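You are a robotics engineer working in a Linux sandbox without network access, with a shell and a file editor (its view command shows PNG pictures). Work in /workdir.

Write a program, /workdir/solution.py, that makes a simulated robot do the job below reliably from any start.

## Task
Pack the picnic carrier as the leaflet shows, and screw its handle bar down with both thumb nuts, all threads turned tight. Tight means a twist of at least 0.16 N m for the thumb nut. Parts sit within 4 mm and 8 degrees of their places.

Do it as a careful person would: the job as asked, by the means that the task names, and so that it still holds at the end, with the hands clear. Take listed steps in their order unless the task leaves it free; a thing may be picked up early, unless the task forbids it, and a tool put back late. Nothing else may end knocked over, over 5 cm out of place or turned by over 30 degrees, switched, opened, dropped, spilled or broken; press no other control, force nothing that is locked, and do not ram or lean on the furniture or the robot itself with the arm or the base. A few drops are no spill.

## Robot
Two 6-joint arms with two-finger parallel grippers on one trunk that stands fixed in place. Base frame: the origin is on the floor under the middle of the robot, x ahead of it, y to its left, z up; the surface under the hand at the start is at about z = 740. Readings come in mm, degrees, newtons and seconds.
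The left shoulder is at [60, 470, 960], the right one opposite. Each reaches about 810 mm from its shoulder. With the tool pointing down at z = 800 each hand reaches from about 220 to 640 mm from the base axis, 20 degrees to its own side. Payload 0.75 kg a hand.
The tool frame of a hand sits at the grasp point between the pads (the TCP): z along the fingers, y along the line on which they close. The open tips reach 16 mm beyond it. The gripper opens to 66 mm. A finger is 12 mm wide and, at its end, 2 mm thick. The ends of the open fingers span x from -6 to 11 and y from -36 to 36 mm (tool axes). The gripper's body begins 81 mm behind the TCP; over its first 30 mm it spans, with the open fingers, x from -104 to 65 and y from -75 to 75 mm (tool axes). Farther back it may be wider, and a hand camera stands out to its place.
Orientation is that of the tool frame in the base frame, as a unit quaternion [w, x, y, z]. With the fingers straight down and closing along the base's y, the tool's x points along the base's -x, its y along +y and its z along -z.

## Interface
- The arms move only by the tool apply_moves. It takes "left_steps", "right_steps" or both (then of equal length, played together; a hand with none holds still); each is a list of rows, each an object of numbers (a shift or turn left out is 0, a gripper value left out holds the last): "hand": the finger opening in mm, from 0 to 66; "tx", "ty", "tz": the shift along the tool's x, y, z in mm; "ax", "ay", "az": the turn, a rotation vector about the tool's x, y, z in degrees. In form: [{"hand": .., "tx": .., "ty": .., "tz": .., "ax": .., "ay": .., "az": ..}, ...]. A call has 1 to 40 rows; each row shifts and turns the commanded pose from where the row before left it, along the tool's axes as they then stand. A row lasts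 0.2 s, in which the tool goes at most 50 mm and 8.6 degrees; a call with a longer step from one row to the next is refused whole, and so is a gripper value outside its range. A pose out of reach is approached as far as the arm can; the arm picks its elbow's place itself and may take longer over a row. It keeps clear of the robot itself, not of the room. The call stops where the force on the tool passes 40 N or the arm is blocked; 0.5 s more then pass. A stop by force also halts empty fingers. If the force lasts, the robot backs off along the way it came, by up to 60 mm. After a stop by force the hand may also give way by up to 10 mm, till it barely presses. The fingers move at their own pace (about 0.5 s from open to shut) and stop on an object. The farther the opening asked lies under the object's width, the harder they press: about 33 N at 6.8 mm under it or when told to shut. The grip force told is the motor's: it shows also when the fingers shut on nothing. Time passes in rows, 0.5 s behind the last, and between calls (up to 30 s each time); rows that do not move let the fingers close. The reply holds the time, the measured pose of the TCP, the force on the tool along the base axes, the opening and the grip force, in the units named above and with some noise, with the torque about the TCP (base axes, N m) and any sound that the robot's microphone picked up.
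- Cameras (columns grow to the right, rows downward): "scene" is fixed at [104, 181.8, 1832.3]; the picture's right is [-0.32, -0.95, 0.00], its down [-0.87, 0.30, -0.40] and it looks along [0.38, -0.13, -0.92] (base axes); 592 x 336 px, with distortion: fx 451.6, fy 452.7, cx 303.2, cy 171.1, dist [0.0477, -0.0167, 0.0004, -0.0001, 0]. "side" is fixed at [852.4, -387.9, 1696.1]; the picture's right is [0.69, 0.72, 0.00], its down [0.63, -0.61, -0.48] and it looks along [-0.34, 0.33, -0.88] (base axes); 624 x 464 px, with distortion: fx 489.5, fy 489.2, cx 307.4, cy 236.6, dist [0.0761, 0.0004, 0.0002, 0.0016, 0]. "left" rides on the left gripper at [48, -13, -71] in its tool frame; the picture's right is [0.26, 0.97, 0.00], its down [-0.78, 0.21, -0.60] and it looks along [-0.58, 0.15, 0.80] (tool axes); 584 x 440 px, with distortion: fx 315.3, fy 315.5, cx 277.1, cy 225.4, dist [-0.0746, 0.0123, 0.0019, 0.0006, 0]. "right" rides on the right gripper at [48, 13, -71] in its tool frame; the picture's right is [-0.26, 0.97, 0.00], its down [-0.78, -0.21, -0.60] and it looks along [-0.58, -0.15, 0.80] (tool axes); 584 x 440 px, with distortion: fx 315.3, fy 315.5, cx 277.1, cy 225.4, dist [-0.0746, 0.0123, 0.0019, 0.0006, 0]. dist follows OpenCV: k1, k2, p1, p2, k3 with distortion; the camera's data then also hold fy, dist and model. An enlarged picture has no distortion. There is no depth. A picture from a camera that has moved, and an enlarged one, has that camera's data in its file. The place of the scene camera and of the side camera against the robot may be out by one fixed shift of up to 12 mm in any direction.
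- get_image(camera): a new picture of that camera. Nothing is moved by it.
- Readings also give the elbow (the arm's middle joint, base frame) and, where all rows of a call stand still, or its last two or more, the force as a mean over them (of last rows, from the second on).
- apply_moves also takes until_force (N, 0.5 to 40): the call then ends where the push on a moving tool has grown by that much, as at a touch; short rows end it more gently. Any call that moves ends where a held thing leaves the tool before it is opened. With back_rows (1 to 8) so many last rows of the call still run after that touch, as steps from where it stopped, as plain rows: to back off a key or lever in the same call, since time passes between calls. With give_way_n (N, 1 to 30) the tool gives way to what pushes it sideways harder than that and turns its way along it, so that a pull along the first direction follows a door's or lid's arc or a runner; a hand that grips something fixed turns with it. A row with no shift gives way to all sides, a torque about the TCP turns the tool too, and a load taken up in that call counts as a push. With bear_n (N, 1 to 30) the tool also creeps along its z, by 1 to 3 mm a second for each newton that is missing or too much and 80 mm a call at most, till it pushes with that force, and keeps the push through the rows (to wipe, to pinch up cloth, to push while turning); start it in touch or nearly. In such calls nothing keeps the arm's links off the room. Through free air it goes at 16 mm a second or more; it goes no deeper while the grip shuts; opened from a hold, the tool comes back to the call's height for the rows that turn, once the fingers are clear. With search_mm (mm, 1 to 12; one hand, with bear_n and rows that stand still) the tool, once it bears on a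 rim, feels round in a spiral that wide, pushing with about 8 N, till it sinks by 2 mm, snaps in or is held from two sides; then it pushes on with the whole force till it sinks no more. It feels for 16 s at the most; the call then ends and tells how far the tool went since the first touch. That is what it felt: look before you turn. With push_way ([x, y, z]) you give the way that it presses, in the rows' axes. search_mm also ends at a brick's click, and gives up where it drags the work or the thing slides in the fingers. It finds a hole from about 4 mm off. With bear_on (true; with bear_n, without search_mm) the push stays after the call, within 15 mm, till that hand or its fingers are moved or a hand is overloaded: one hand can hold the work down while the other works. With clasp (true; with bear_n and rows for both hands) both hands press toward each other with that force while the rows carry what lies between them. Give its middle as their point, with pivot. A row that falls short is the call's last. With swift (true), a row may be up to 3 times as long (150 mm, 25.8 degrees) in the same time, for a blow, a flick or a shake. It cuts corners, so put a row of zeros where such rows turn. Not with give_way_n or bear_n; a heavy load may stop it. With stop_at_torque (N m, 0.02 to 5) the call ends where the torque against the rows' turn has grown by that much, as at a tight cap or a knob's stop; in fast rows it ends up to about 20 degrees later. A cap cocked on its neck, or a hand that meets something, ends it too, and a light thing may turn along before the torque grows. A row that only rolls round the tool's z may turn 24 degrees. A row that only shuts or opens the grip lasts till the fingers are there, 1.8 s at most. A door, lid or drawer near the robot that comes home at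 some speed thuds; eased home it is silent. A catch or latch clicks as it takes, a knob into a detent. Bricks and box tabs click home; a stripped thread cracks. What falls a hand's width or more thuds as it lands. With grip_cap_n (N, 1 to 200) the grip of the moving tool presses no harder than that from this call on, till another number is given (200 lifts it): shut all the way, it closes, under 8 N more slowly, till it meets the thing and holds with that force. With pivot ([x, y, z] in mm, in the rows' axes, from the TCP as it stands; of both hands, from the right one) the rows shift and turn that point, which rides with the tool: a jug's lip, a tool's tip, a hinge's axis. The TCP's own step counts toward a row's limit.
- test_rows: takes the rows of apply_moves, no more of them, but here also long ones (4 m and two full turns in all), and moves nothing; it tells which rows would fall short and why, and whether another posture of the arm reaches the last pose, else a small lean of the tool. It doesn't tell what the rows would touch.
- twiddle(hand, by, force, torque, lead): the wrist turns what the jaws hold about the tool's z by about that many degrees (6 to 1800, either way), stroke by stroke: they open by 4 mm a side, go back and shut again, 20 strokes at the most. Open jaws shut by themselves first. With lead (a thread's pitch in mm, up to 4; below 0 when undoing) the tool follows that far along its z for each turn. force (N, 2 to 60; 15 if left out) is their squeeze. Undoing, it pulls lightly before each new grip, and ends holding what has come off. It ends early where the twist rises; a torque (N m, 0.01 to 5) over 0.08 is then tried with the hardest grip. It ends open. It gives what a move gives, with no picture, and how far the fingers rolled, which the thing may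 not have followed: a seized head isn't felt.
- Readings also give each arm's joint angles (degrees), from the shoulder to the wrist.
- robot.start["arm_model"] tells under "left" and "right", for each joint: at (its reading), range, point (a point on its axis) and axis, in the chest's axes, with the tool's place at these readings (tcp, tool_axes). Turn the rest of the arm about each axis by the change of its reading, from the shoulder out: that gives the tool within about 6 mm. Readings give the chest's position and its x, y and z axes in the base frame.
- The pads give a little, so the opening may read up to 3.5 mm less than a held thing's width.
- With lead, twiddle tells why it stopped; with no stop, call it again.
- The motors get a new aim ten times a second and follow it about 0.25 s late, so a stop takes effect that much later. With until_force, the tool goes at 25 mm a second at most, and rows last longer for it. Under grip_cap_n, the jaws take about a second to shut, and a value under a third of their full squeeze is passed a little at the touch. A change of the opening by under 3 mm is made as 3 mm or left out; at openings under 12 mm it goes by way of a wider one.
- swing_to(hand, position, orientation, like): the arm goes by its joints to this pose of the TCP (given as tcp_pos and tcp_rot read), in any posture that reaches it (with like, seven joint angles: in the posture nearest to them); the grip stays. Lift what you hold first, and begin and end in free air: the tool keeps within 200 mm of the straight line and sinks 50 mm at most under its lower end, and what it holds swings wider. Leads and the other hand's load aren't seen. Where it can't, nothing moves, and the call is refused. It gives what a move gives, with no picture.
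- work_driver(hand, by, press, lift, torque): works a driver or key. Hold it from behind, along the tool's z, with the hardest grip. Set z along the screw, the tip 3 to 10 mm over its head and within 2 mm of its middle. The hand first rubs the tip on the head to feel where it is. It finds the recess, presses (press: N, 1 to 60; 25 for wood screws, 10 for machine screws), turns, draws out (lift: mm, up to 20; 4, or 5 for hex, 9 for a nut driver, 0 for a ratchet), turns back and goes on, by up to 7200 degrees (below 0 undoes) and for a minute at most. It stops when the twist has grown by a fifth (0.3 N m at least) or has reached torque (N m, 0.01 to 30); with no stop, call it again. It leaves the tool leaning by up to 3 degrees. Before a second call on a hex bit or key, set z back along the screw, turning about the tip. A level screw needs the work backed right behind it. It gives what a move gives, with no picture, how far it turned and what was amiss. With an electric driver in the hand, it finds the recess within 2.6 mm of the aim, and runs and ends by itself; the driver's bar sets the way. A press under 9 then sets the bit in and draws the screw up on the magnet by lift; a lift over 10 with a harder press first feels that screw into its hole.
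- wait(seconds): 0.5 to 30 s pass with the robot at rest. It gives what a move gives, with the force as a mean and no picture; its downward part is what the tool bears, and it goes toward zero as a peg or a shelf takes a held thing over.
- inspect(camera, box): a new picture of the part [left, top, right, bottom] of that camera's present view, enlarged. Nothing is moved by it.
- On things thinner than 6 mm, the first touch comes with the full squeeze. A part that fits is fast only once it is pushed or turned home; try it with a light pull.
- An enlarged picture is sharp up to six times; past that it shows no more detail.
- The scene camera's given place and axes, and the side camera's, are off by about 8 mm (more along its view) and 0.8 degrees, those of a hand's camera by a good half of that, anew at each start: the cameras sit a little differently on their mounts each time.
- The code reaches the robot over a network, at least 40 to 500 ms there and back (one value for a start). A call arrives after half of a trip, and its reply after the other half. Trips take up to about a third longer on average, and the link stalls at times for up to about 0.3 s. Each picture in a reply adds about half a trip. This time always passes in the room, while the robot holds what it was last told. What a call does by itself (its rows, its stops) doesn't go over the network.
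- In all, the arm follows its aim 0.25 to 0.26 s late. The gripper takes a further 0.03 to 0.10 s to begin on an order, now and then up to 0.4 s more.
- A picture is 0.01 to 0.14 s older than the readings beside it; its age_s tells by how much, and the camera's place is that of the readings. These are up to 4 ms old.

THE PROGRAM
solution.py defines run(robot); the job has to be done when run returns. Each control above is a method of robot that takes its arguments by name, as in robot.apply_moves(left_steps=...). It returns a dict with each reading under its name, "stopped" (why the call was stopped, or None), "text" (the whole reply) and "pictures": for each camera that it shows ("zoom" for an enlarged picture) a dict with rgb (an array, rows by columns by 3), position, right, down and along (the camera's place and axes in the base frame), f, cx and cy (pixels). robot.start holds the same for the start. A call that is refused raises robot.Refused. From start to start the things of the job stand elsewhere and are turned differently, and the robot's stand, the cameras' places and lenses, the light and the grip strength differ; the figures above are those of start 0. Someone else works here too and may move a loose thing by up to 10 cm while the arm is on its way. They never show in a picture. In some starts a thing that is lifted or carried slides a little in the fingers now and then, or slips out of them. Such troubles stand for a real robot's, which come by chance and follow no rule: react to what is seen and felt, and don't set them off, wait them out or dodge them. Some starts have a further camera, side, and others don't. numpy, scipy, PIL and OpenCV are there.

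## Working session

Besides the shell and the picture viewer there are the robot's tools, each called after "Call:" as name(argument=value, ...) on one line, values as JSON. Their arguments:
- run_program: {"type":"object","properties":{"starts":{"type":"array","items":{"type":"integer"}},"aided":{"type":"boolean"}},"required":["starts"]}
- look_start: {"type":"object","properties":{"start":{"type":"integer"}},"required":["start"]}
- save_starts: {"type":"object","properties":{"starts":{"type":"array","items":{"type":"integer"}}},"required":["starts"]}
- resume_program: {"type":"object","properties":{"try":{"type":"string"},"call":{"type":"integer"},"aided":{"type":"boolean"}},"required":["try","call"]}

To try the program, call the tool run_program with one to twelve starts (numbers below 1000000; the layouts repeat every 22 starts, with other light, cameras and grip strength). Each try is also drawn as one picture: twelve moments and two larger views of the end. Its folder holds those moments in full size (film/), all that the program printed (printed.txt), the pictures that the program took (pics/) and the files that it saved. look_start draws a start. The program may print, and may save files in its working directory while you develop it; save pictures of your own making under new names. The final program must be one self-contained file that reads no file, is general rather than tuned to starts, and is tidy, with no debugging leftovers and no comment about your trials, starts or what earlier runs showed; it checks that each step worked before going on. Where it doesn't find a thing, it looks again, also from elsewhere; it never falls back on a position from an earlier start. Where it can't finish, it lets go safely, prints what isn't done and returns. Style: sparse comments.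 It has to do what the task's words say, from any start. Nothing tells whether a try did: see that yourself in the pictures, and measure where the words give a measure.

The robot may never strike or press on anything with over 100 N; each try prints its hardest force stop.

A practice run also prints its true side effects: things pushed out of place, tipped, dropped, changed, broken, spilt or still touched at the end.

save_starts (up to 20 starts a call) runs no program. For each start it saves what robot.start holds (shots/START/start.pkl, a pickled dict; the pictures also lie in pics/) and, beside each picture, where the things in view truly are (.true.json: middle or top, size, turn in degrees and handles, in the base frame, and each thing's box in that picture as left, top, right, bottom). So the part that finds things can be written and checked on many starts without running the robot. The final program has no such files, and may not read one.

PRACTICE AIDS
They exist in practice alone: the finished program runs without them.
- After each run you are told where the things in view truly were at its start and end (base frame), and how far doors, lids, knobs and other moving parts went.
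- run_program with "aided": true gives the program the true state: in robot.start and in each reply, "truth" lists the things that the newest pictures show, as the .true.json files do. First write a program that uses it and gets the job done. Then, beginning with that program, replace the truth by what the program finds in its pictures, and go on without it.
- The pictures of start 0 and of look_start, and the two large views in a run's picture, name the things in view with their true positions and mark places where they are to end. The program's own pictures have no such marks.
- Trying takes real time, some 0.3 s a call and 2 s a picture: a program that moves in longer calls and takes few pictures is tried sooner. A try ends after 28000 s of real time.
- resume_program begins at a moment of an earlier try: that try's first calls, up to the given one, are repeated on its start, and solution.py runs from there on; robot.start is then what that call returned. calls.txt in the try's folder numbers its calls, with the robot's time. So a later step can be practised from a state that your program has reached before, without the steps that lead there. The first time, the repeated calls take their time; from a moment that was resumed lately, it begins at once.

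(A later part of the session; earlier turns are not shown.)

```bash
cd /workdir; ls; cat build.sh; wc -l src/* dev/*.py; cat src/a_geom.py src/b_parts.py
```

```text
build.sh
dev
lay.py
mont.py
pics
runs
shots
solution.py
src
start0
#!/bin/sh
# usage: build.sh dev [checkpoint.pkl] [extra.py] | build.sh
cd /workdir
if [ -n "$1" ]; then
  cat src/[a-y]_*.py dev/main.py $3 > solution.py
  [ -n "$2" ] && [ "$2" != - ] && python3 -c "import sys,zlib,base64;print('STATE=%r'%base64.b64encode(zlib.compress(open('$2','rb').read())))" >> solution.py
else cat src/[a-z]_*.py | grep -v '#D$' > solution.py; fi
python3 -c "import ast;ast.parse(open('solution.py').read())"
   172 src/a_geom.py
   153 src/b_parts.py
   142 src/c_vision.py
   121 src/c_wfinder.py
   193 src/d_arm.py
   107 src/e_calib.py
   300 src/f_plan.py
   322 src/g_cell.py
   316 src/h_job.py
   167 dev/a_geom.py
     8 dev/b1.py
   127 dev/bundle.py
    18 dev/c1.py
    38 dev/c2.py
    12 dev/c3.py
    18 dev/c4.py
    23 dev/dry.py
     8 dev/f0.py
     4 dev/f1.py
    63 dev/f2.py
     8 dev/g1.py
    45 dev/g2.py
    29 dev/k1.py
    13 dev/k2.py
    13 dev/k3.py
    34 dev/k4.py
    24 dev/k5.py
    25 dev/k6.py
    35 dev/labx.py
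    32 dev/m1.py
    17 dev/m2.py
    60 dev/main.py
    18 dev/mkstate.py
     7 dev/off.py
    16 dev/p1.py
    13 dev/p2.py
     9 dev/rec.py
    27 dev/rect.py
     2 dev/state.py
   127 dev/tools.py
    23 dev/x1.py
    21 dev/x2.py
    32 dev/x3.py
    19 dev/x4.py
    45 dev/xlib.py
    24 dev/y1.py
    27 dev/y2.py
    14 dev/y3.py
    13 dev/y4.py
    53 dev/y5.py
    16 dev/y6.py
    33 dev/y7.py
    19 dev/y8.py
    12 dev/y9.py
    11 dev/z1.py
  3228 total
"""Pack the picnic carrier and screw its handle bar down."""
import collections
import copy
import functools
import itertools

import cv2
import numpy as np
from scipy.linalg import block_diag
from scipy.ndimage import gaussian_filter1d, maximum_filter
from scipy.spatial import ConvexHull, cKDTree
from scipy.spatial.transform import Rotation

X, Y, Z = np.eye(3)
norm = np.linalg.norm


def turn(v):
    return Rotation.from_rotvec(np.radians(v)).as_matrix()


def turn_of(R):
    return np.degrees(Rotation.from_matrix(R).as_rotvec())


def pose(p=(0, 0, 0), R=None):
    T = np.eye(4)
    T[:3, 3] = p
    if R is not None:
        T[:3, :3] = R
    return T


def level(p, yaw=0.0):
    return pose(p, turn(Z * yaw))


def inv(T):
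    return pose(-T[:3, :3].T @ T[:3, 3], T[:3, :3].T)


def put(T, P):
    return np.asarray(P, float) @ T[:3, :3].T + T[:3, 3]


def shifted(T, d):
    return pose(T[:3, 3] + d, T[:3, :3])


def nudged(T, x):
    """T shifted by x[:3] and turned about its own origin by x[3:], in the parent's axes."""
    return pose(T[:3, 3] + x[:3], turn(x[3:]) @ T[:3, :3])


def offset(A, B):
    """The nudge that takes B to A."""
    return np.concatenate([A[..., :3, 3] - B[:3, 3], turn_of(A[..., :3, :3] @ B[:3, :3].T)], -1)


def yaw_of(T):
    return np.degrees(np.arctan2(T[1, 0] - T[0, 1], T[0, 0] + T[1, 1]))


def tilt_of(T):
    return np.degrees(np.arccos(np.clip(T[2, 2], -1, 1)))


def wrap(a, period=360.0):
    return (a + period / 2) % period - period / 2


def unit(v):
    return v / (norm(v, axis=-1, keepdims=True) + 1e-12)


class Block:
    """A convex solid."""

    def __init__(self, corners):
        self.corners = np.array(corners, float)
        hull = ConvexHull(self.corners)
        eq = hull.equations
        self.planes = eq[np.unique(eq.round(4), axis=0, return_index=True)[1]]
        self.sides = []
        for f, others in enumerate(hull.neighbors):
            for g in others:
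                if g > f and eq[f, :3] @ eq[g, :3] < 0.9999:
                    i, j = sorted(set(hull.simplices[f]) & set(hull.simplices[g]))
                    self.sides.append((i, j, eq[f, :3], eq[g, :3]))
        self.sides.sort(key=lambda side: side[:2])

    def edges(self, eye, step):
        for i, j, m, n in self.sides:
            a, b = self.corners[i], self.corners[j]
            facing = (m @ (eye - a) > 0, n @ (eye - a) > 0)
            if any(facing):
                count = max(1, int(norm(b - a) / step))
                s = (np.arange(count)[:, None] + 0.5) / count
                yield a + s * (b - a), np.tile(unit(b - a), (count, 1)), not all(facing)

    def span(self, P, D, margin):
        """Where the rays (P, D) enter and leave this solid grown by margin."""
        height = P @ self.planes[:, :3].T + self.planes[:, 3] - margin
        rate = D @ self.planes[:, :3].T
        t = -height / np.where(np.abs(rate) < 1e-9, 1e-9, rate)
        return np.where(rate <= -1e-9, t, 0).max(1).clip(0), np.where(rate > -1e-9, t, np.inf).min(1)

    def hit(self, P, D, margin):
        enter, leave = self.span(P, D, margin)
        return np.where(enter < leave, enter, np.inf)


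def box(x0, x1, y0, y1, z0, z1):
    return Block(list(itertools.product((x0, x1), (y0, y1), (z0, z1))))


class Lathe:
    """A surface of revolution: a profile of (radius, height), run with the solid to its left."""

    def __init__(self, profile, at=None):
        self.profile = np.array(profile, float)
        self.at = np.eye(4) if at is None else at
        self.back = inv(self.at)
        run = unit(np.diff(self.profile, axis=0))
        self.normals = np.c_[run[:, 1], -run[:, 0]]
        self.corners = put(self.at, [(r * np.cos(a), r * np.sin(a), z) for r, z in self.profile
                                     for a in np.arange(16) * np.pi / 8])

    def edges(self, eye, step):
        e, R = put(self.back, eye), self.at[:3, :3]
        reach, bearing = np.hypot(e[0], e[1]), np.arctan2(e[1], e[0])
        for k, (r, z) in enumerate(self.profile):
            pair = self.normals[[k - 1, k % len(self.normals)]]
            if r < 0.1 or k == len(self.normals):
                continue
            count = max(10, int(2 * np.pi * r / step))
            a = bearing + (np.arange(count) + 0.5) * 2 * np.pi / count
            facing = pair[:, :1] * (reach * np.cos(a - bearing) - r) + pair[:, 1:] * (e[2] - z) > 0
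            P = np.c_[r * np.cos(a), r * np.sin(a), np.full(count, z)]
            T = np.c_[-np.sin(a), np.cos(a), np.zeros(count)]
            rim = facing[0] != facing[1]
            yield put(self.at, P[rim]), T[rim] @ R.T, True
            if pair[0] @ pair[1] < 0.85:
                yield put(self.at, P[facing.all(0)]), T[facing.all(0)] @ R.T, False
        for (r0, z0), (r1, z1), (nr, nz) in zip(self.profile, self.profile[1:], self.normals):
            c = (nr * r0 - nz * (e[2] - z0)) / (nr * reach + 1e-12)
            if nr < 0.05 or abs(c) >= 1:
                continue
            count = max(1, int(np.hypot(r1 - r0, z1 - z0) / step))
            s = (np.arange(count)[:, None] + 0.5) / count
            for a in (bearing + np.arccos(c), bearing - np.arccos(c)):
                p = put(self.at, [r0 * np.cos(a), r0 * np.sin(a), z0])
                q = put(self.at, [r1 * np.cos(a), r1 * np.sin(a), z1])
                yield p + s * (q - p), np.tile(unit(q - p), (count, 1)), True

    def hit(self, P, D, margin):
        P, D = put(self.back, P), D @ self.at[:3, :3]
        nr, nz = self.normals.T
        (r0, z0), (r1, z1) = ((e + margin * self.normals).T for e in (self.profile[:-1], self.profile[1:]))
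        z1 = np.where(np.abs(z1 - z0) < 1e-3, z0 - 1e-3 * nz, z1)
        slope = (r1 - r0) / (z1 - z0)
        u, v = r0 + slope * (P[:, 2:] - z0), slope * D[:, 2:]
        a = (D[:, :2] ** 2).sum(1, keepdims=True) - v * v
        b = (P[:, :2] * D[:, :2]).sum(1, keepdims=True) - u * v
        c = (P[:, :2] ** 2).sum(1, keepdims=True) - u * u
        root = np.sqrt(np.maximum(b * b - a * c, 0))
        best = np.full(len(P), np.inf)
        for t in ((-b + root) / (a + 1e-12), (-b - root) / (a + 1e-12)):
            z = P[:, 2:] + t * D[:, 2:]
            good = (root > 0) & (t > 0) & ((z - z0) * (z - z1) <= 0)
            best = np.minimum(best, np.where(good, t, np.inf).min(1))
        return best


TABLE, NEAR_EDGE = 740.0, 262.0
DESK = np.array([[200.0, -640.0], [800.0, 700.0]])
ON_TABLE = np.array([15, 15, 0.6, 0.15, 0.15, 8])
SQUARE, POST, POST_TOP, STUD_TOP, BASE = -47.15, 119.3, 172.4, 192.0, 12.0


class Shape:
    """Solids that move as one. Glossy sides mirror what they stand on, so edges at the heights in `mute` are not used."""

    def __init__(self, solids, mute=(), period=0):
        self.solids, self.mute, self.period = solids, mute, period
        self.corners = np.vstack([solid.corners for solid in solids])

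    def edges(self, eye, step):
        out = []
        for k, solid in enumerate(self.solids):
            for P, D, rim in solid.edges(eye, step):
                out.append(np.c_[P, D, np.full(len(P), rim), np.full(len(P), k)])
        out = np.vstack(out)
        for k, z in self.mute:
            out = out[~(np.isin(out[:, 7], k) & (np.abs(out[:, 2] - z) < 0.1))]
        return out[:, :3], out[:, 3:6], out[:, 6] > 0

    def hit(self, P, D, margin):
        return np.min([solid.hit(P, D, margin) for solid in self.solids], 0)


class Group:
    """Several shapes, each at its pose."""

    def __init__(self, members):
        self.members = members

    def edges(self, eye, step):
        found = [(T, *shape.edges(put(inv(T), eye), step)) for shape, T in self.members]
        return (np.vstack([put(T, P) for T, P, _, _ in found]), np.vstack([D @ T[:3, :3].T for T, _, D, _ in found]),
                np.concatenate([rim for *_, rim in found]))

    def hit(self, P, D, margin):
        return np.min([shape.hit(put(inv(T), P), D @ T[:3, :3], margin) for shape, T in self.members], 0)


def walls(x, outer, inner, z0, z1):
    return [box(x - outer, x + outer, inner, outer, z0, z1), box(x - outer, x + outer, -outer, -inner, z0, z1),
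            box(x - outer, x - inner, -inner, inner, z0, z1), box(x + inner, x + outer, -inner, inner, z0, z1)]


def ring(x, y, inner, outer, z0, z1):
    return Lathe([(inner, z0), (outer, z0), (outer, z1), (inner, z1), (inner, z0)], pose((x, y, 0)))


def frame_shape():
    solids = [box(-127, 127, -68, 68, 0, BASE)] + walls(SQUARE, 55.25, 50, BASE, 18.2)
    solids += [ring(47, y, 22.9, 27.25, BASE, 29.3) for y in (33.06, -33.06)] + [ring(91, 0, 14.65, 18.4, BASE, 29.3)]
    for x in (POST, -POST):
        stud = [(0, POST_TOP), (2.9, POST_TOP), (2.9, STUD_TOP - 0.8), (2.1, STUD_TOP), (0, STUD_TOP)]
        solids += [box(x - 5.4, x + 5.4, -17.7, 17.7, BASE, POST_TOP), Lathe(stud, pose((x, 0, 0)))]
    return Shape(solids, [(0, 0), (range(1, 12), BASE), ((9, 11), POST_TOP)], 360)


def bar_shape():
    solids = [box(-131.15, 131.15, -17.8, 17.8, 0, 10.5), Lathe([(5.4, -40), (5.4, 40)], pose((0, 0, 43.3), turn(Y * 90)))]
    for side in (1, -1):
        solids += [ring(side * POST, 0, 3.6, 3.7, 10.5, 10.52),
                   Lathe([(0, 10.5), (7.8, 10.5), (7.8, 13.6), (5.4, 13.6), (5.4, 33)], pose((side * 50.15, 0, 0)))]
    return Shape(solids, [((3, 5), 10.5)], 180)


@functools.lru_cache(None)
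def finger_shape(gap):
    rows = [(16, -1.7, 8.3, -0.1, 1.7), (-29, -17.6, 17.3, 4.4, 21.8), (-43, -23, 25, 5.5, 25), (-56, -29, 28, 6, 26),
            (-66, -24, 24, 6, 26)]
    return Shape([Block([(x, side * (gap / 2 + y), z) for z, x0, x1, y0, y1 in part for x in (x0, x1) for y in (y0, y1)])
                  for part in (rows[:2], rows[1:]) for side in (1, -1)])


class Tips(Shape):
    """The outline of the fingers' ends."""

    def __init__(self, gap):
        super().__init__(finger_shape(gap).solids[:2])

    def edges(self, eye, step):
        P, D, rim = super().edges(eye, step)
        keep = rim & (P[:, 2] > -12)
        return P[keep], D[keep], rim[keep]


SHAPES = {
    'frame': frame_shape(),
    'tier': Shape(walls(0, 54.93, 50.17, 4.6, 46) + [box(-50.17, 50.17, -50.17, 50.17, 4.6, 8.2)], period=90),
    'divider': Shape([box(-48.86, 48.86, -1.94, 1.94, 0, 31), box(-1.94, 1.94, -48.86, 48.86, 0, 31)], [((0, 1), 0)], 90),
    'lid': Shape([box(-54.9, 54.9, -54.9, 54.9, 4, 10), Lathe([(0, 10), (10.7, 10), (12.07, 26.7), (10.6, 29), (0, 29)])],
                 [(1, 10)], 90),
    'shaker': Shape([Lathe([(0, 0), (14.06, 0), (14.06, 69.7), (12.6, 71.5), (0, 71.5)]),
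                     Lathe([(0, 71.5), (3.7, 71.5), (4.9, 80), (0, 80)])]),
    'flask': Shape([Lathe([(0, 0), (20.5, 0), (22, 2), (22, 74.6), (19.07, 85.5), (12.4, 94.3), (12.4, 106), (0, 106)]),
                    Lathe([(0, 106), (12.75, 106), (12.75, 112.6), (10.6, 116), (0, 116)])]),
    'cup': Shape([Lathe([(0, 0), (21.54, 0), (19.05, 19.8), (16, 25), (12, 26), (12, 29), (0, 29)])]),
    'bar': bar_shape(),
    'nut': Shape([Lathe([(0, 0), (9.5, 0), (9.5, 4.9), (13.5, 4.9), (13.5, 14.9), (12.5, 16), (0, 16)])]),
    'leaflet': Shape([Block([(y + d, x, z) for x in (-210, 210) for y, z in ((-96.5, 0), (56.5, 265)) for d in (0, 1)])],
                     period=360),
}


def circle(r, z, count, x=0.0, y=0.0):
    return [(x + r * np.cos(a), y + r * np.sin(a), z) for a in np.arange(count) * 2 * np.pi / count]


def square(half, z, x=0.0):
    return [(x + a, b, z) for t in (-0.55 * half, 0.55 * half) for a, b in ((half, t), (-half, t), (t, half), (t, -half))]


# Log brightness, red over green and blue over green, against the table's wood, and how much each varies; also in glare.
WOOD = np.array([5.0, 0.16, -0.3])
COLOURS = {
    'red': [((-0.75, 0.78, 0.03), (0.4, 0.32, 0.17)), ((-0.3, 0.3, 0.2), (0.3, 0.15, 0.12))],
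    'black': [((-1.25, -0.04, 0.16), (0.45, 0.13, 0.16)), ((-0.5, -0.12, 0.27), (0.35, 0.08, 0.09))],
    'green': [((-0.35, -0.42, -0.26), (0.5, 0.15, 0.3))], 'pink': [((-0.05, 0.27, 0.33), (0.45, 0.17, 0.11))],
    'white': [((0.35, -0.13, 0.22), (0.35, 0.08, 0.1))], 'gold': [((-0.85, 0.15, -0.9), (0.4, 0.1, 0.33))],
    'grey': [((-0.43, 0, 0.02), (0.22, 0.07, 0.1))], 'cork': [((-0.05, 0.05, -0.11), (0.2, 0.05, 0.07))],
    'straw': [((-0.2, 0.03, -0.13), (0.28, 0.06, 0.09))], 'paper': [((0.15, -0.08, 0.17), (0.35, 0.08, 0.1))],
}

MARKS = {
    'frame': {'red': square(52.6, 18.2, SQUARE) + circle(25, 29.3, 4, 47, 33) + circle(25, 29.3, 4, 47, -33),
              'black': circle(30, BASE, 4, SQUARE) + [(x, y, BASE) for x in (-115, -50, 15, 105) for y in (-62, 62)]},
    'divider': {'red': circle(15, 31, 4) + circle(30, 31, 4) + circle(44, 31, 4)},
    'lid': {'black': circle(24, 10, 6) + square(49, 10), 'red': circle(5, 29, 3)},
    'shaker': {'red': circle(1.5, 80, 3), 'straw': circle(10, 45, 4) + circle(10, 71.5, 4)},
    'flask': {'grey': circle(16, 30, 4) + circle(18, 70, 4), 'cork': circle(6, 116, 3)},
    'cup': {'red': circle(7, 29, 3) + circle(17.6, 22.6, 6)},
    'bar': {'black': [(x, y, 10.5) for x in (-110, -75, 75, 110) for y in (-10, 10)], 'gold': [(x, 0, 47) for x in (-30, 0, 30)]},
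    'nut': {'gold': circle(8, 16, 5)},
    'leaflet': {'paper': [(-97 + 153 * s, x, 265 * s) for s in (0.03, 0.3, 0.6, 0.85) for x in (-203, -105, 105, 203)]},
    **{colour + ' tier': {colour: square(52.5, 46) + square(35, 8.2)} for colour in ('green', 'white', 'pink')},
}

# The leaflet's steps: the parts and their seats in the frame's axes.
STEPS = [('green tier', [(SQUARE, 0, 14.0)]), ('divider', [(SQUARE, 0, 22.3)]), ('white tier', [(SQUARE, 0, 56.0)]),
         ('pink tier', [(SQUARE, 0, 98.0)]), ('lid', [(SQUARE, 0, 140.0)]), ('shaker', [(91, 0, 13.0)]),
         ('flask', [(47, 33.06, 13.0), (47, -33.06, 13.0)]), ('cup', [(47, 33.06, 110.0), (47, -33.06, 110.0)]),
         ('bar', [(0, 0, POST_TOP)]), ('nut', [(POST, 0, POST_TOP + 10.5), (-POST, 0, POST_TOP + 10.5)])]

# How far above its seat a part enters and is let go, and its wiggle on the way in, in mm and degrees.
Fitting = collections.namedtuple('Fitting', 'depth early sway twist')
FITS = {'tier': Fitting(5, 0, 0.8, 0.8), 'divider': Fitting(38, 0, 0.5, 0), 'lid': Fitting(4.5, 0, 0.8, 0.8),
        'shaker': Fitting(16.3, 6, 1.0, 0), 'flask': Fitting(16.3, 0, 0.8, 0), 'cup': Fitting(19, 0, 0, 0),
        'bar': Fitting(19.6, 0, 0, 1.3), 'nut': Fitting(9.1, 0, 0, 0)}
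RELEASE, REGRIP = 9, 5
```

```bash
cd /workdir; cat src/c_vision.py src/c_wfinder.py
```

```text
class View:
    """A picture, its lens, its camera's pose T and the bodies (shape, pose, margin) known to stand in it."""

    def __init__(self, picture, T=None, bodies=()):
        u, _, v = np.linalg.svd(np.c_[picture['right'], picture['down'], picture['along']])
        self.told = pose(picture['position'], u @ v)
        self.T, self.bodies = self.told if T is None else T, list(bodies)
        self.rgb = picture['rgb'].astype(np.float32)
        self.size = np.array(self.rgb.shape[1::-1])
        self.f = np.array([picture['f'], picture.get('fy', picture['f'])])
        self.middle, self.lens = np.array([picture['cx'], picture['cy']]), picture.get('dist', np.zeros(5))

    def pixels(self, P):
        Q = put(inv(self.T), P)
        x, y = (Q[..., k] / np.maximum(Q[..., 2], 1.0) for k in (0, 1))
        k1, k2, p1, p2 = self.lens[:4]
        r = np.minimum(x * x + y * y, 2.5)
        k = 1 + k1 * r + k2 * r * r
        bent = np.stack([x * k + 2 * p1 * x * y + p2 * (r + 2 * x * x), y * k + p1 * (r + 2 * y * y) + 2 * p2 * x * y], -1)
        return self.middle + self.f * bent

    def inside(self, uv, border=3):
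        return ((uv > border) & (uv < self.size - 1 - border)).all(-1)

    def box_round(self, P):
        """A part of the picture, in its own proportions, that holds the points."""
        uv = self.pixels(P)
        size = self.size * np.clip((np.ptp(uv, axis=0) / self.size).max(), 1 / 6, 1)
        corner = np.clip((uv.min(0) + uv.max(0) - size) / 2, 0, self.size - size)
        return np.r_[corner, corner + size]

    def colours(self, uv):
        uv = np.float32(uv)
        return cv2.remap(self.rgb, uv[..., 0], uv[..., 1], cv2.INTER_LINEAR, borderMode=cv2.BORDER_REPLICATE)

    def unhidden(self, P, bodies):
        eye, clear = self.T[:3, 3], np.ones(len(P), bool)
        D, far = unit(eye - P), norm(eye - P, axis=1)
        for shape, T, margin in bodies:
            if clear.any():
                clear[clear] = shape.hit(put(inv(T), (P + 0.3 * D)[clear]), D[clear] @ T[:3, :3], margin) > far[clear]
        return clear

    def outline(self, shape, T, spacing=4.0):
        """Points and directions, in the shape's axes, of the edges that would show."""
        eye = put(inv(T), self.T[:3, 3])
        P, D, rim = shape.edges(eye, max(0.8, spacing * norm(eye) / self.f[0]))
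        keep = self.inside(self.pixels(put(T, P)))
        keep[keep] = self.unhidden(put(T, P[keep]), [(shape, T, -0.15)] + self.bodies)
        return P[keep], D[keep], rim[keep]

    def across(self, T, P, D):
        uv = self.pixels(put(T, P))
        along = unit(self.pixels(put(T, P + 0.05 * D)) - uv)
        return uv, np.c_[-along[:, 1], along[:, 0]]

    def slopes(self, uv, n, reach):
        """The colour's rate of change on lines across the edges, every half pixel."""
        s, along = np.arange(-reach, reach + 0.01, 0.5), np.c_[n[:, 1], -n[:, 0]]
        line = sum(self.colours((uv + k * along)[:, None] + s[:, None] * n[:, None]) for k in (-1.5, 0, 1.5)) / 3
        return s, 2 * norm(gaussian_filter1d(line, 1.4, axis=1, order=1), axis=2)

    def nearest_edges(self, uv, n, reach):
        s, g = self.slopes(uv, n, reach + 2)
        mid = g[:, 1:-1]
        merit = np.where((mid > g[:, 2:]) & (mid >= g[:, :-2]), mid / (mid + 10), 0) * np.exp(-1.28 * (s[1:-1] / reach) ** 2)
        i, k = np.arange(len(g)), merit.argmax(1)
        a, b, c = g[i, k], g[i, k + 1], g[i, k + 2]
        return s[k + 1] + 0.25 * (a - c) / np.minimum(a - 2 * b + c, -1e-6), np.where(merit[i, k] > 0, b * b / (b * b + 64), 0)

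    def rates(self, T, P, uv, n):
        """How the edges move across themselves as T is nudged."""
        W = put(T, P)
        moves = list(np.eye(3)) + [np.cross(axis, W - T[:3, 3]) * np.pi / 180 for axis in np.eye(3)]
        return np.array([((self.pixels(W + 1e-3 * d) - uv) * n).sum(1) * 1e3 for d in moves]).T


def photograph(robot, camera, box=None):
    if box is None:
        return View(robot.get_image(camera=camera)['pictures'][camera])
    return View(robot.inspect(camera=camera, box=[int(b) for b in box])['pictures']['zoom'])


WIDE = (16, 12, 8, 6, 4, 3, 2, 2, 2)


class Fit:
    """A pose found by laying a shape's edges on those of one or more pictures."""

    def __init__(self, sights, T, doubt, prior=None, reaches=(8, 6, 4, 3, 2, 2)):
        prior = T if prior is None else prior
        trust = np.diag(1 / np.square(doubt)) if np.ndim(doubt) == 1 else np.linalg.inv(doubt)
        self.T, self.score, self.count, self.information, self.spread = T, 0.0, 0, np.zeros((6, 6)), np.full(6, 99.0)
        for k, reach in enumerate(reaches):
            if k % 3 == 0:
                edges = [(view, *view.outline(shape, T)[:2]) for view, shape in sights]
                edges = [e for e in edges if len(e[1])]
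            if sum(len(e[1]) for e in edges) < 10:
                return
            found = []
            for view, P, D in edges:
                uv, n = view.across(T, P, D)
                found.append(np.c_[view.rates(T, P, uv, n), np.transpose(view.nearest_edges(uv, n, reach))])
            found = np.vstack(found)
            J, miss, strength, x = found[:, :6], found[:, 6], found[:, 7], np.zeros(6)
            for _ in range(4):
                w = 0.2 * strength / (1 + ((miss - J @ x) / (reach / 4)) ** 2) ** 2
                self.information = J.T @ (J * w[:, None])
                x = np.linalg.solve(self.information + trust, J.T @ (w * miss) - trust @ offset(T, prior))
            T = nudged(T, x)
        self.T, self.count = T, len(miss)
        self.score = float(np.mean(strength * np.exp(-((miss - J @ x) ** 2))))
        self.spread = np.sqrt(np.diag(np.linalg.inv(self.information + trust)))


def slide(view, shape, T, radius, axes, count=1):
    """The best shifts of T within the radius (mm) in the plane of two axes."""
    P, D, _ = view.outline(shape, T, 6)
    if len(P) < 10:
        return []
    uv, n = view.across(T, P, D)
    rate = view.rates(T, P, uv, n)[:, :3] @ np.transpose(axes)
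    step = max(1.5 / np.percentile(norm(rate, axis=1), 90), radius / 40)
    s = np.arange(-(radius // step), radius // step + 1) * step
    grid = np.stack(np.meshgrid(s, s), -1)
    moved = rate @ grid.reshape(-1, 2).T
    where, g = view.slopes(uv, n, np.ceil(np.abs(moved).max()) + 1)
    g = gaussian_filter1d(g / (g + 10), 2, axis=1)
    merit = np.take_along_axis(g, np.round(2 * (moved - where[0])).astype(int), 1).mean(0).reshape(grid.shape[:2])
    merit *= 1 - 0.1 * (norm(grid, axis=2) / radius) ** 2
    peaks = np.argwhere(merit == maximum_filter(merit, 5))
    peaks = sorted(peaks, key=lambda p: -merit[p[0], p[1]])[:count]
    return [(merit[i, j], shifted(T, grid[i, j] @ axes)) for i, j in peaks]


def locate(view, shape, T, radius, doubt, yaws=(0,), axes=(X, Y), tries=2):
    """The best fit near T."""
    starts = [s for yaw in yaws for s in slide(view, shape, nudged(T, np.r_[0, 0, 0, Z * yaw]), radius, np.array(axes), tries)]
    starts = [s[1] for s in sorted(starts, key=lambda s: -s[0])[:tries]] or [T]
    return max((Fit([(view, shape)], start, doubt) for start in starts), key=lambda fit: fit.score)


def mosaic(wide, views):
    """Enlarged parts of a wide view as one view, exposed alike."""
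    whole, f = copy.copy(views[0]), views[0].f[0]
    whole.middle = np.max([view.middle * f / view.f for view in views], 0)
    whole.size = (whole.middle + np.max([(view.size - view.middle) * f / view.f for view in views], 0)).astype(int) - 1
    whole.rgb = np.zeros((*whole.size[::-1], 3), np.float32)
    for view in views:
        k, uv = f / view.f[0], np.mgrid[0.1:0.9:20j, 0.1:0.9:20j].T * view.size
        rays = put(wide.T, 1e3 * np.dstack([(uv - view.middle) / view.f, np.ones((20, 20))]))
        gain = np.float32(np.median((wide.colours(wide.pixels(rays)) + 1) / (view.colours(uv) + 1), (0, 1)))
        cv2.warpAffine(view.rgb * gain, np.c_[k * np.eye(2), whole.middle - k * view.middle], tuple(whole.size), whole.rgb,
                       borderMode=cv2.BORDER_TRANSPARENT)
    return whole


def grid(low, high, step):
    """Points on the table."""
    return np.mgrid[low[0]:high[0]:step, low[1]:high[1]:step, TABLE:TABLE + 1].reshape(3, -1).T


def tones(rgb):
    L = np.log(rgb + 8)
    return np.stack([L.mean(-1), L[..., 0] - L[..., 1], L[..., 2] - L[..., 1]], -1)


def sample(image, uv, outside):
    u, v = np.moveaxis(np.round(uv).astype(int), -1, 0)
    inside = (u >= 0) & (u < image.shape[1]) & (v >= 0) & (v < image.shape[0])
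    return np.where(inside, image[v * inside, u * inside], outside)


class Finder:
    """Looks for things in a view by their colours and edges."""

    def __init__(self, view):
        self.view, self.maps = view, {}
        P = grid(*DESK, 10)
        P = P[view.inside(view.pixels(P))]
        u, v = view.pixels(P[view.unhidden(P, view.bodies)]).astype(int).T
        seen = tones(view.rgb[v, u])
        self.wood = np.median(np.vstack([WOOD] * 5 + [seen[(np.abs(seen - WOOD) < [0.7, 0.15, 0.2]).all(1)]]), 0)

    def likeness(self, colour, rgb):
        seen = tones(rgb) - np.float32(self.wood)
        return np.max([weight * np.exp(-0.25 * (((seen - middle) / spread) ** 2).sum(-1))
                       for weight, (middle, spread) in zip((1, 0.7), np.float32(COLOURS[colour]))], 0)

    def paint(self, thing, T):
        """How well the colours agree with the thing standing at T."""
        agree = []
        for colour, P in thing.marks.items():
            P = put(T, P)
            P = P[self.view.inside(self.view.pixels(P))]
            P = P[self.view.unhidden(P, self.view.bodies)]
            if len(P):
                agree.append(self.likeness(colour, self.view.colours(self.view.pixels(P)[None])[0]).mean())
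        return np.mean(agree) if agree else 0.0

    def map(self, key, slack):
        """Where a colour, or an edge across one of six directions, shows within slack pixels."""
        if (key, slack) not in self.maps:
            rgb = cv2.GaussianBlur(self.view.rgb, None, 0.9)
            if key in COLOURS:
                merit = self.likeness(key, rgb)
            else:
                gy, gx = np.gradient(rgb, axis=(0, 1))
                c, s = np.float32([np.cos(key * np.pi / 6), np.sin(key * np.pi / 6)])
                merit = np.maximum(norm(c * gx + s * gy, axis=2) - norm(c * gy - s * gx, axis=2), 0)
                merit /= merit + 6
            self.maps[key, slack] = cv2.GaussianBlur(cv2.dilate(merit, np.ones((2 * slack + 1,) * 2)), None, 0.3 + slack / 2)
        return self.maps[key, slack]

    def candidates(self, thing, low, high, yaws):
        view, radius = self.view, thing.radius
        step = np.clip(radius / 12, 2.5, 9)
        spots = grid(low, high, step)
        spots = spots[view.inside(view.pixels(spots), -0.1 * view.size[0])]
        if not len(spots):
            return []
        slack = int(round(0.6 * step * view.f[0] / np.median(norm(spots - view.T[:3, 3], axis=1))))
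        found = []
        for yaw in yaws:
            R = spin(2, float(yaw))
            paint = np.mean([sample(self.map(colour, slack), view.pixels(spots[:, None] + P @ R.T), 0.4).mean(1)
                             for colour, P in thing.marks.items()], 0)
            found.append(np.c_[spots, np.full(len(spots), yaw), paint][paint > 0.45])
        found = np.vstack(found)
        found = found[found[:, 4] > 0.7 * found[:, 4].max(initial=0)]
        cells = np.unique(np.c_[found[:, :2] // 90, found[:, 3]], axis=0, return_inverse=True)[1].ravel()
        for cell in range(cells.max(initial=-1) + 1):
            rows = found[cells == cell]
            T = level(rows[:, :3].mean(0), rows[0, 3])
            P, D, _ = thing.shape.edges(put(inv(T), view.T[:3, 3]), max(radius / 8, 4))
            keep = view.unhidden(put(T, P), [(thing.shape, T, -0.15)])
            n = view.across(T, P[keep], D[keep])[1]
            ways = np.round(np.arctan2(n[:, 1], n[:, 0]) * 6 / np.pi).astype(int) % 6
            uv = view.pixels(rows[:, None, :3] + P[keep] @ T[:3, :3].T)
            found[cells == cell, 4] *= sum(sample(self.map(k, slack), uv[:, ways == k], 0.3).sum(1) for k in range(6)) / len(n)
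        best = []
        while len(found) and len(best) < 6:
            row = found[found[:, 4].argmax()]
            best.append(level(row[:3], row[3]))
            found = found[(norm(found[:, :2] - row[:2], axis=1) > radius / 2) | (np.abs(wrap(found[:, 3] - row[3])) > 30)]
        return best

    def rate(self, thing, fit):
        bare = copy.copy(self.view)
        bare.bodies, bare.size = [], bare.size * 10
        shown = fit.count / max(len(bare.outline(thing.shape, fit.T)[0]), 1)
        fit.merit = fit.score * self.paint(thing, fit.T) * min(shown / 0.6, 1)
        return fit

    def find(self, thing, low, high, doubt, yaws=None, allowed=lambda T: True):
        """The best fit of the thing standing upright on the table, or None."""
        if yaws is None:
            yaws = np.arange(0, thing.shape.period or 1, 6 if thing.shape.period == 90 else 4)
        fits = [self.rate(thing, Fit([(self.view, thing.shape)], T, doubt, None, WIDE))
                for T in self.candidates(thing, low, high, yaws)]
        return max((fit for fit in fits if fit.merit > 0.2 and allowed(fit.T)), key=lambda fit: fit.merit, default=None)
```

```bash
cd /workdir; cat src/d_arm.py src/e_calib.py
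```

```text
def spin(axis, a):
    """Rotation matrices about a coordinate axis for an array of angles."""
    c, s = np.cos(np.radians(a)), np.sin(np.radians(a))
    R = np.zeros(np.shape(a) + (3, 3))
    i, j = (axis + 1) % 3, (axis + 2) % 3
    R[..., axis, axis], R[..., i, i], R[..., j, j], R[..., j, i], R[..., i, j] = 1, c, c, s, -s
    return R


class Chain:
    """Kinematics of one arm: bearing, shoulder, elbow, forearm roll, wrist pitch, tool roll."""
    LOW = np.array([-170, -88, 22, -100, 4, -160.0])
    HIGH = np.array([170, 78, 160, 100, 123, 160.0])

    def __init__(self, model, chest):
        p = np.array(model['point'], float)
        self.shoulder = p[1] + np.round(chest)
        self.upper, self.fore, self.hand = norm(p[3] - p[1]), norm(p[5] - p[3]), norm(model['tcp'] - p[5])

    def reaches(self, q):
        return ((q >= self.LOW) & (q <= self.HIGH)).all(-1)

    def links(self, q):
        """The poses of the forearm, at the elbow, and of the tool."""
        base = spin(2, q[..., 0])
        F, T = np.zeros((2,) + q.shape[:-1] + (4, 4)) + np.eye(4)
        F[..., :3, :3] = base @ spin(1, q[..., 1] + q[..., 2])
        F[..., :3, 3] = self.shoulder + self.upper * (base @ spin(1, q[..., 1]))[..., 2]
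        T[..., :3, :3] = F[..., :3, :3] @ spin(2, q[..., 3]) @ spin(1, q[..., 4]) @ spin(2, q[..., 5])
        T[..., :3, 3] = F[..., :3, 3] + self.fore * F[..., :3, 2] + self.hand * T[..., :3, 2]
        return F, T

    def fk(self, q):
        return self.links(q)[1]

    def ik(self, T):
        d = T[..., :3, 3] - self.hand * T[..., :3, 2] - self.shoulder
        a, b, c = self.upper, self.fore, norm(d, axis=-1)
        bearing = np.degrees(np.arctan2(d[..., 1], d[..., 0]))
        bend = np.arccos(np.clip((c * c - a * a - b * b) / (2 * a * b), -1, 0.96))
        lean = np.degrees(np.arccos(d[..., 2] / c) - np.arctan2(b * np.sin(bend), a + b * np.cos(bend)))
        bend = np.degrees(bend)
        R = np.swapaxes(spin(2, bearing) @ spin(1, lean + bend), -1, -2) @ T[..., :3, :3]
        wrist = np.degrees([np.arctan2(R[..., 1, 2], R[..., 0, 2]), np.arccos(np.clip(R[..., 2, 2], -1, 1)),
                            np.arctan2(R[..., 2, 1], -R[..., 2, 0])])
        return np.stack([bearing, lean, bend, *wrist], -1)

    def sag(self, q):
        F, T = self.links(q)
        e, w, t = (np.hypot(*(p - self.shoulder)[:2]) for p in (F[:3, 3], put(F, Z * self.fore), T[:3, 3]))
        e *= np.sign(q[1])
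        return np.array([0, 1.42e-3 * 0.85 * (e + w + 0.47 * t), 1.67e-3 * (0.85 * w + 0.4 * t - 1.25 * e), 0, 0, 0])


class Trouble(Exception):
    """The job can't go on."""


    """The step in hand has to be planned anew."""


def between(A, B, s):
    return nudged(A, s * offset(B, A))


class Arm(Chain):
    """One arm. Poses are true ones: the joints' zero errors, sag and slack are made up for here."""
    SLACK = np.array([0.28, 0.68, 0.35, 0.05, 0.05, 0.35])

    def __init__(self, robot, side):
        start = robot.start
        super().__init__(start['arm_model'][side], start['chest position'])
        self.robot, self.side, self.both = robot, side, [self]
        self.base, self.zero, self.bias, self.lean = np.eye(4), np.zeros(6), np.zeros(6), np.zeros(6)
        self.note(start)
        self.told_eye = inv(self.read) @ View(start['pictures'][side]).told
        self.eye, self.aim, self.load, self.parked = self.told_eye, None, None, False

    def note(self, reply):
        w, x, y, z = reply[self.side + '_tcp_rot']
        self.read = pose(reply[self.side + '_tcp_pos'], Rotation.from_quat([x, y, z, w]).as_matrix())
        self.gap, self.twist = reply[self.side + '_finger_gap'], -self.read[:3, 2] @ reply[self.side + '_wrist_torque']
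        self.angles = reply[self.side + '_joint angles']

    def call(self, control, **arguments):
        reply = control(**arguments)
        for arm in self.both:
            arm.note(reply)
        if reply['stopped']: trace('STOP', self.side, reply['stopped']) #D
        return not reply['stopped']

    def tool(self, q):
        return self.base @ self.fk(q + self.zero)

    def joints(self, T):
        return self.ik(inv(self.base) @ T) - self.zero

    @property
    def q(self):
        return self.ik(self.read)

    @property
    def T(self):
        return self.tool(self.q)

    def look(self, box=None):
        view = photograph(self.robot, self.side, box)
        self.read = view.told @ inv(self.told_eye)
        view.joints, view.gap = self.q, self.gap
        return self.hang(view)

    def hang(self, view):
        """Give a view of this hand's camera its pose, by the present calibration."""
        view.tool = self.tool(view.joints)
        view.T, view.bodies = view.tool @ self.eye, [(finger_shape(view.gap), view.tool, 1.0)]
        return view

    def command(self, q):
        return self.fk(q - self.sag(q) + self.bias + self.lean * self.SLACK)

    def sync(self):
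        """Set the robot's own aim, which no reading tells, to where the arm stands. Only in free air."""
        self.lean = np.zeros(6)
        self.aim = self.command(np.clip(self.q, self.LOW, self.HIGH))
        x, y, z, w = Rotation.from_matrix(self.aim[:3, :3]).as_quat().tolist()
        self.call(self.robot.swing_to, hand=self.side, position=self.aim[:3, 3].tolist(), orientation=[w, x, y, z],
                  like=list(self.angles))

    def send(self, rows, gap=None, **options):
        if gap is not None:
            rows[0]['hand'] = float(gap)
        self.parked = False
        for k in range(0, len(rows), 40):
            if not self.call(self.robot.apply_moves, **{self.side + '_steps': rows[k:k + 40]}, **options):
                self.lean = np.zeros(6)
                self.aim = self.command(self.q)
                return False
        return True

    def play(self, aims, gap=None, **options):
        rows = []
        for aim in aims:
            step = offset(aim, self.aim)
            parts, start = int(max(norm(step[:3]) / 48, norm(step[3:]) / 8.3)) + 1, self.aim
            for k in range(1, parts + 1):
                D, self.aim = inv(self.aim) @ between(start, aim, k / parts), between(start, aim, k / parts)
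                rows.append(dict(zip(('tx', 'ty', 'tz', 'ax', 'ay', 'az'), np.r_[D[:3, 3], turn_of(D[:3, :3])].tolist())))
        return self.send(rows, gap, **options)

    def roll(self, angle, step=23.0, **options):
        count = int(np.ceil(abs(angle) / step)) or 1
        self.aim, self.lean[5] = self.aim @ pose(R=turn(Z * angle)), np.sign(angle)
        return self.send([{'az': float(angle) / count} for _ in range(count)], **options)

    def follow(self, path, gap=None, learn=True, **options):
        """Run through joint positions, one a row."""
        aims, last = [], self.q
        path = np.clip(path, self.LOW - 3, self.HIGH + 3)
        for q in path:
            moving = np.abs(q - last) > 0.04
            self.lean, last = np.where(moving, np.sign(q - last), self.lean), np.where(moving, q, last)
            aims.append(self.command(q))
        done = self.play(aims, gap, **options)
        if done and learn:
            self.bias += 0.5 * np.clip(path[-1] - self.q, -1, 1)
        return done

    def line(self, T, speed=100.0, start=None):
        """Joint positions along a straight line, with gentle ends."""
        start = self.T if start is None else start
        step = offset(T, start)
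        n = int(np.ceil(7.5 * max(norm(step[:3]), 3 * norm(step[3:]), 0.01) / speed))
        s = np.arange(1, n + 1) / n
        return self.joints(np.array([nudged(start, step * k * k * (3 - 2 * k)) for k in s]))

    def move(self, T, speed=100.0, **options):
        return self.follow(self.line(T, speed), **options)

    def settle(self, T, within=0.6, point=(0, 0, 0), tries=5):
        """Correct until a point of the tool is where the pose T would have it."""
        for _ in range(tries):
            miss = put(T, point) - put(self.T, point)
            if norm(miss * [1, 1, 0.5]) < within and norm(offset(T, self.T)[3:]) < 0.6:
                return True
            if not self.follow([self.joints(T)]):
                break
        return False

    def fingers(self, gap, **options):
        return self.play([self.aim] * 2, gap, **options)


MOUNT_DOUBT = np.array([4, 4, 4, 0.45, 0.45, 0.45])
ARM_DOUBT = np.array([1.5, 1.5, 1.5, 3, 3, 3, 2, 2, 1, 0.3, 0.3, 0.1])


def looking(arm, eyes, target, spot=(0, -0.3, 1)):
    """Tool poses whose camera stands at one of the eyes and has the target at spot, a direction in the picture's axes."""
    rolls = spin(2, np.arange(0, 360, 20.0)) @ spin(1, 180.0)
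    eyes, R = np.repeat(eyes, len(rolls), 0), np.tile(rolls, (len(eyes), 1, 1))
    have, want = R @ unit(arm.eye[:3, :3] @ spot), unit(target - eyes)
    T = np.tile(np.eye(4), (len(R), 1, 1))
    T[:, :3, :3] = turn(unit(np.cross(have, want)) * np.degrees(np.arccos((have * want).sum(1, keepdims=True).clip(-1, 1)))) @ R
    T[:, :3, 3] = eyes - T[:, :3, :3] @ arm.eye[:3, 3]
    return T


def vantages(arm, target):
    """Joint positions, high over everything, from which the hand's camera has the target in view."""
    eyes = np.array([(x, target[1] + y, z) for x in range(250, 560, 75) for y in range(-300, 301, 75) for z in (1070, 1130)])
    T = looking(arm, eyes[norm(eyes - target, axis=1) < 430], target)
    q = arm.joints(T)
    return q[arm.reaches(q) & (q[:, 2] > 30) & (np.abs(q[:, 3]) < 45) & (np.abs(q[:, 5]) < 145) & (T[:, 2, 2] < -0.8)
             & (T[:, 2, 3] > 985) & (T[:, 0, 3] < 560)]


def telling_views(arm, F, count):
    """The vantages over the frame at F that tell most about the arm's errors."""
    postures, gains = vantages(arm, put(F, 30 * Z)), []
    for q in postures:
        T, steps = arm.fk(q), 1e-3 * np.eye(6)
        M = inv(T) @ F
        mounts = np.array([T @ nudged(np.eye(4), step) @ M for step in steps])
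        J = np.c_[1e3 * offset(arm.fk(q + steps) @ M, F).T, 1e3 * offset(mounts, F).T, np.eye(6)[:, [0, 1, 5]]]
        gains.append(J.T @ np.diag(1 / np.square([0.6, 0.6, 0.8, 0.15, 0.15, 0.15])) @ J)
    known, chosen = np.diag(1 / np.r_[ARM_DOUBT[:6], [0.6] * 3, [0.4] * 3, 50, 50, 20] ** 2), []
    for _ in range(min(count, len(postures))):
        k = np.linalg.slogdet(known + np.array(gains))[1].argmax()
        known += gains[k]
        chosen.append(postures[k])
    return sorted(chosen, key=lambda q: q[5])


def find_mount(arm, views):
    """Where the camera sits on the hand, from the fingers' outlines. Returns the fit."""
    sights = []
    for view in views:
        alone = copy.copy(view)
        alone.T, alone.bodies = arm.told_eye, []
        sights.append((alone, Tips(view.gap)))
    right, down, along = arm.told_eye[:3, :3].T
    starts = [start for view, shape in sights[:3] for depth in (-6, 0, 6)
              for start in slide(view, shape, pose(along * depth), 13, np.array([right, down]))]
    fits = [Fit(sights, start, MOUNT_DOUBT, np.eye(4), (16, 12, 8, 5, 3, 2, 2))
            for _, start in sorted(starts, key=lambda s: -s[0])[:3]]
    return max(fits, key=lambda fit: fit.score)


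class Calibration:
    """Joint zeros and camera mounts that make all sightings of things on the table agree."""

    def __init__(self, arms):
        self.arms, self.sights, self.places = arms, [], {}
        self.mounts = {arm: (np.eye(4), np.diag(1 / MOUNT_DOUBT ** 2)) for arm in arms}
        self.x = np.zeros((len(arms), 18))

    def set_mount(self, arm, fit):
        floor = np.diag(np.square([0.2, 0.2, 0.2, 0.05, 0.05, 0.05]))
        self.mounts[arm] = fit.T, np.linalg.inv(np.linalg.inv(fit.information + np.diag(1 / MOUNT_DOUBT ** 2)) + floor)
        self.apply()

    def add(self, arm, view, fit, key):
        floor = np.diag(np.square([0.5, 0.5, 0.5, 0.12, 0.12, 0.12]))
        weight = np.linalg.inv(np.linalg.inv(fit.information + 1e-3 * np.eye(6)) + floor)
        self.sights.append((arm, view.joints, inv(view.T) @ fit.T, weight, key))
        self.places.setdefault(key, level((*fit.T[:2, 3], TABLE), yaw_of(fit.T)))

    def errors(self, arm, x):
        """Joint zeros, the arm's foot and the camera's mount."""
        return (x[:6].copy(), nudged(pose(arm.shoulder), x[6:12]) @ pose(-arm.shoulder),
                inv(nudged(self.mounts[arm][0], x[12:])) @ arm.told_eye)

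    def apply(self):
        for arm, x in zip(self.arms, self.x):
            arm.zero, arm.base, arm.eye = self.errors(arm, x)

    def solve(self):
        keys, n = list(self.places), self.x.size
        for _ in range(3):
            H, g = np.eye(n + 3 * len(keys)) * 1e-6, np.zeros(n + 3 * len(keys))
            for i, (arm, x) in enumerate(zip(self.arms, self.x)):
                own = slice(18 * i, 18 * i + 18)
                H[own, own] = block_diag(np.diag(1 / ARM_DOUBT ** 2), self.mounts[arm][1])
                g[own] = -H[own, own] @ x
                zeros, bases, eyes = map(np.array, zip(*(self.errors(arm, x + d) for d in 1e-3 * np.eye(19, 18, -1))))
                for _, q, seen, weight, key in (s for s in self.sights if s[0] is arm):
                    miss = offset(bases @ arm.fk(q + zeros) @ eyes @ seen, self.places[key])
                    J = np.c_[(miss[1:] - miss[0]).T * 1e3, -np.eye(6)[:, [0, 1, 5]]]
                    weight = weight / (1 + miss[0] @ weight @ miss[0] / 25)
                    at = np.r_[np.arange(18) + 18 * i, np.arange(3) + n + 3 * keys.index(key)]
                    H[np.ix_(at, at)] += J.T @ weight @ J
                    g[at] -= J.T @ weight @ miss[0]
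            step = np.linalg.solve(H, g)
            self.x += step[:n].reshape(self.x.shape)
            for key, (dx, dy, da) in zip(keys, step[n:].reshape(-1, 3)):
                self.places[key] = nudged(self.places[key], np.array([dx, dy, 0, 0, 0, da]))
        self.apply()
```

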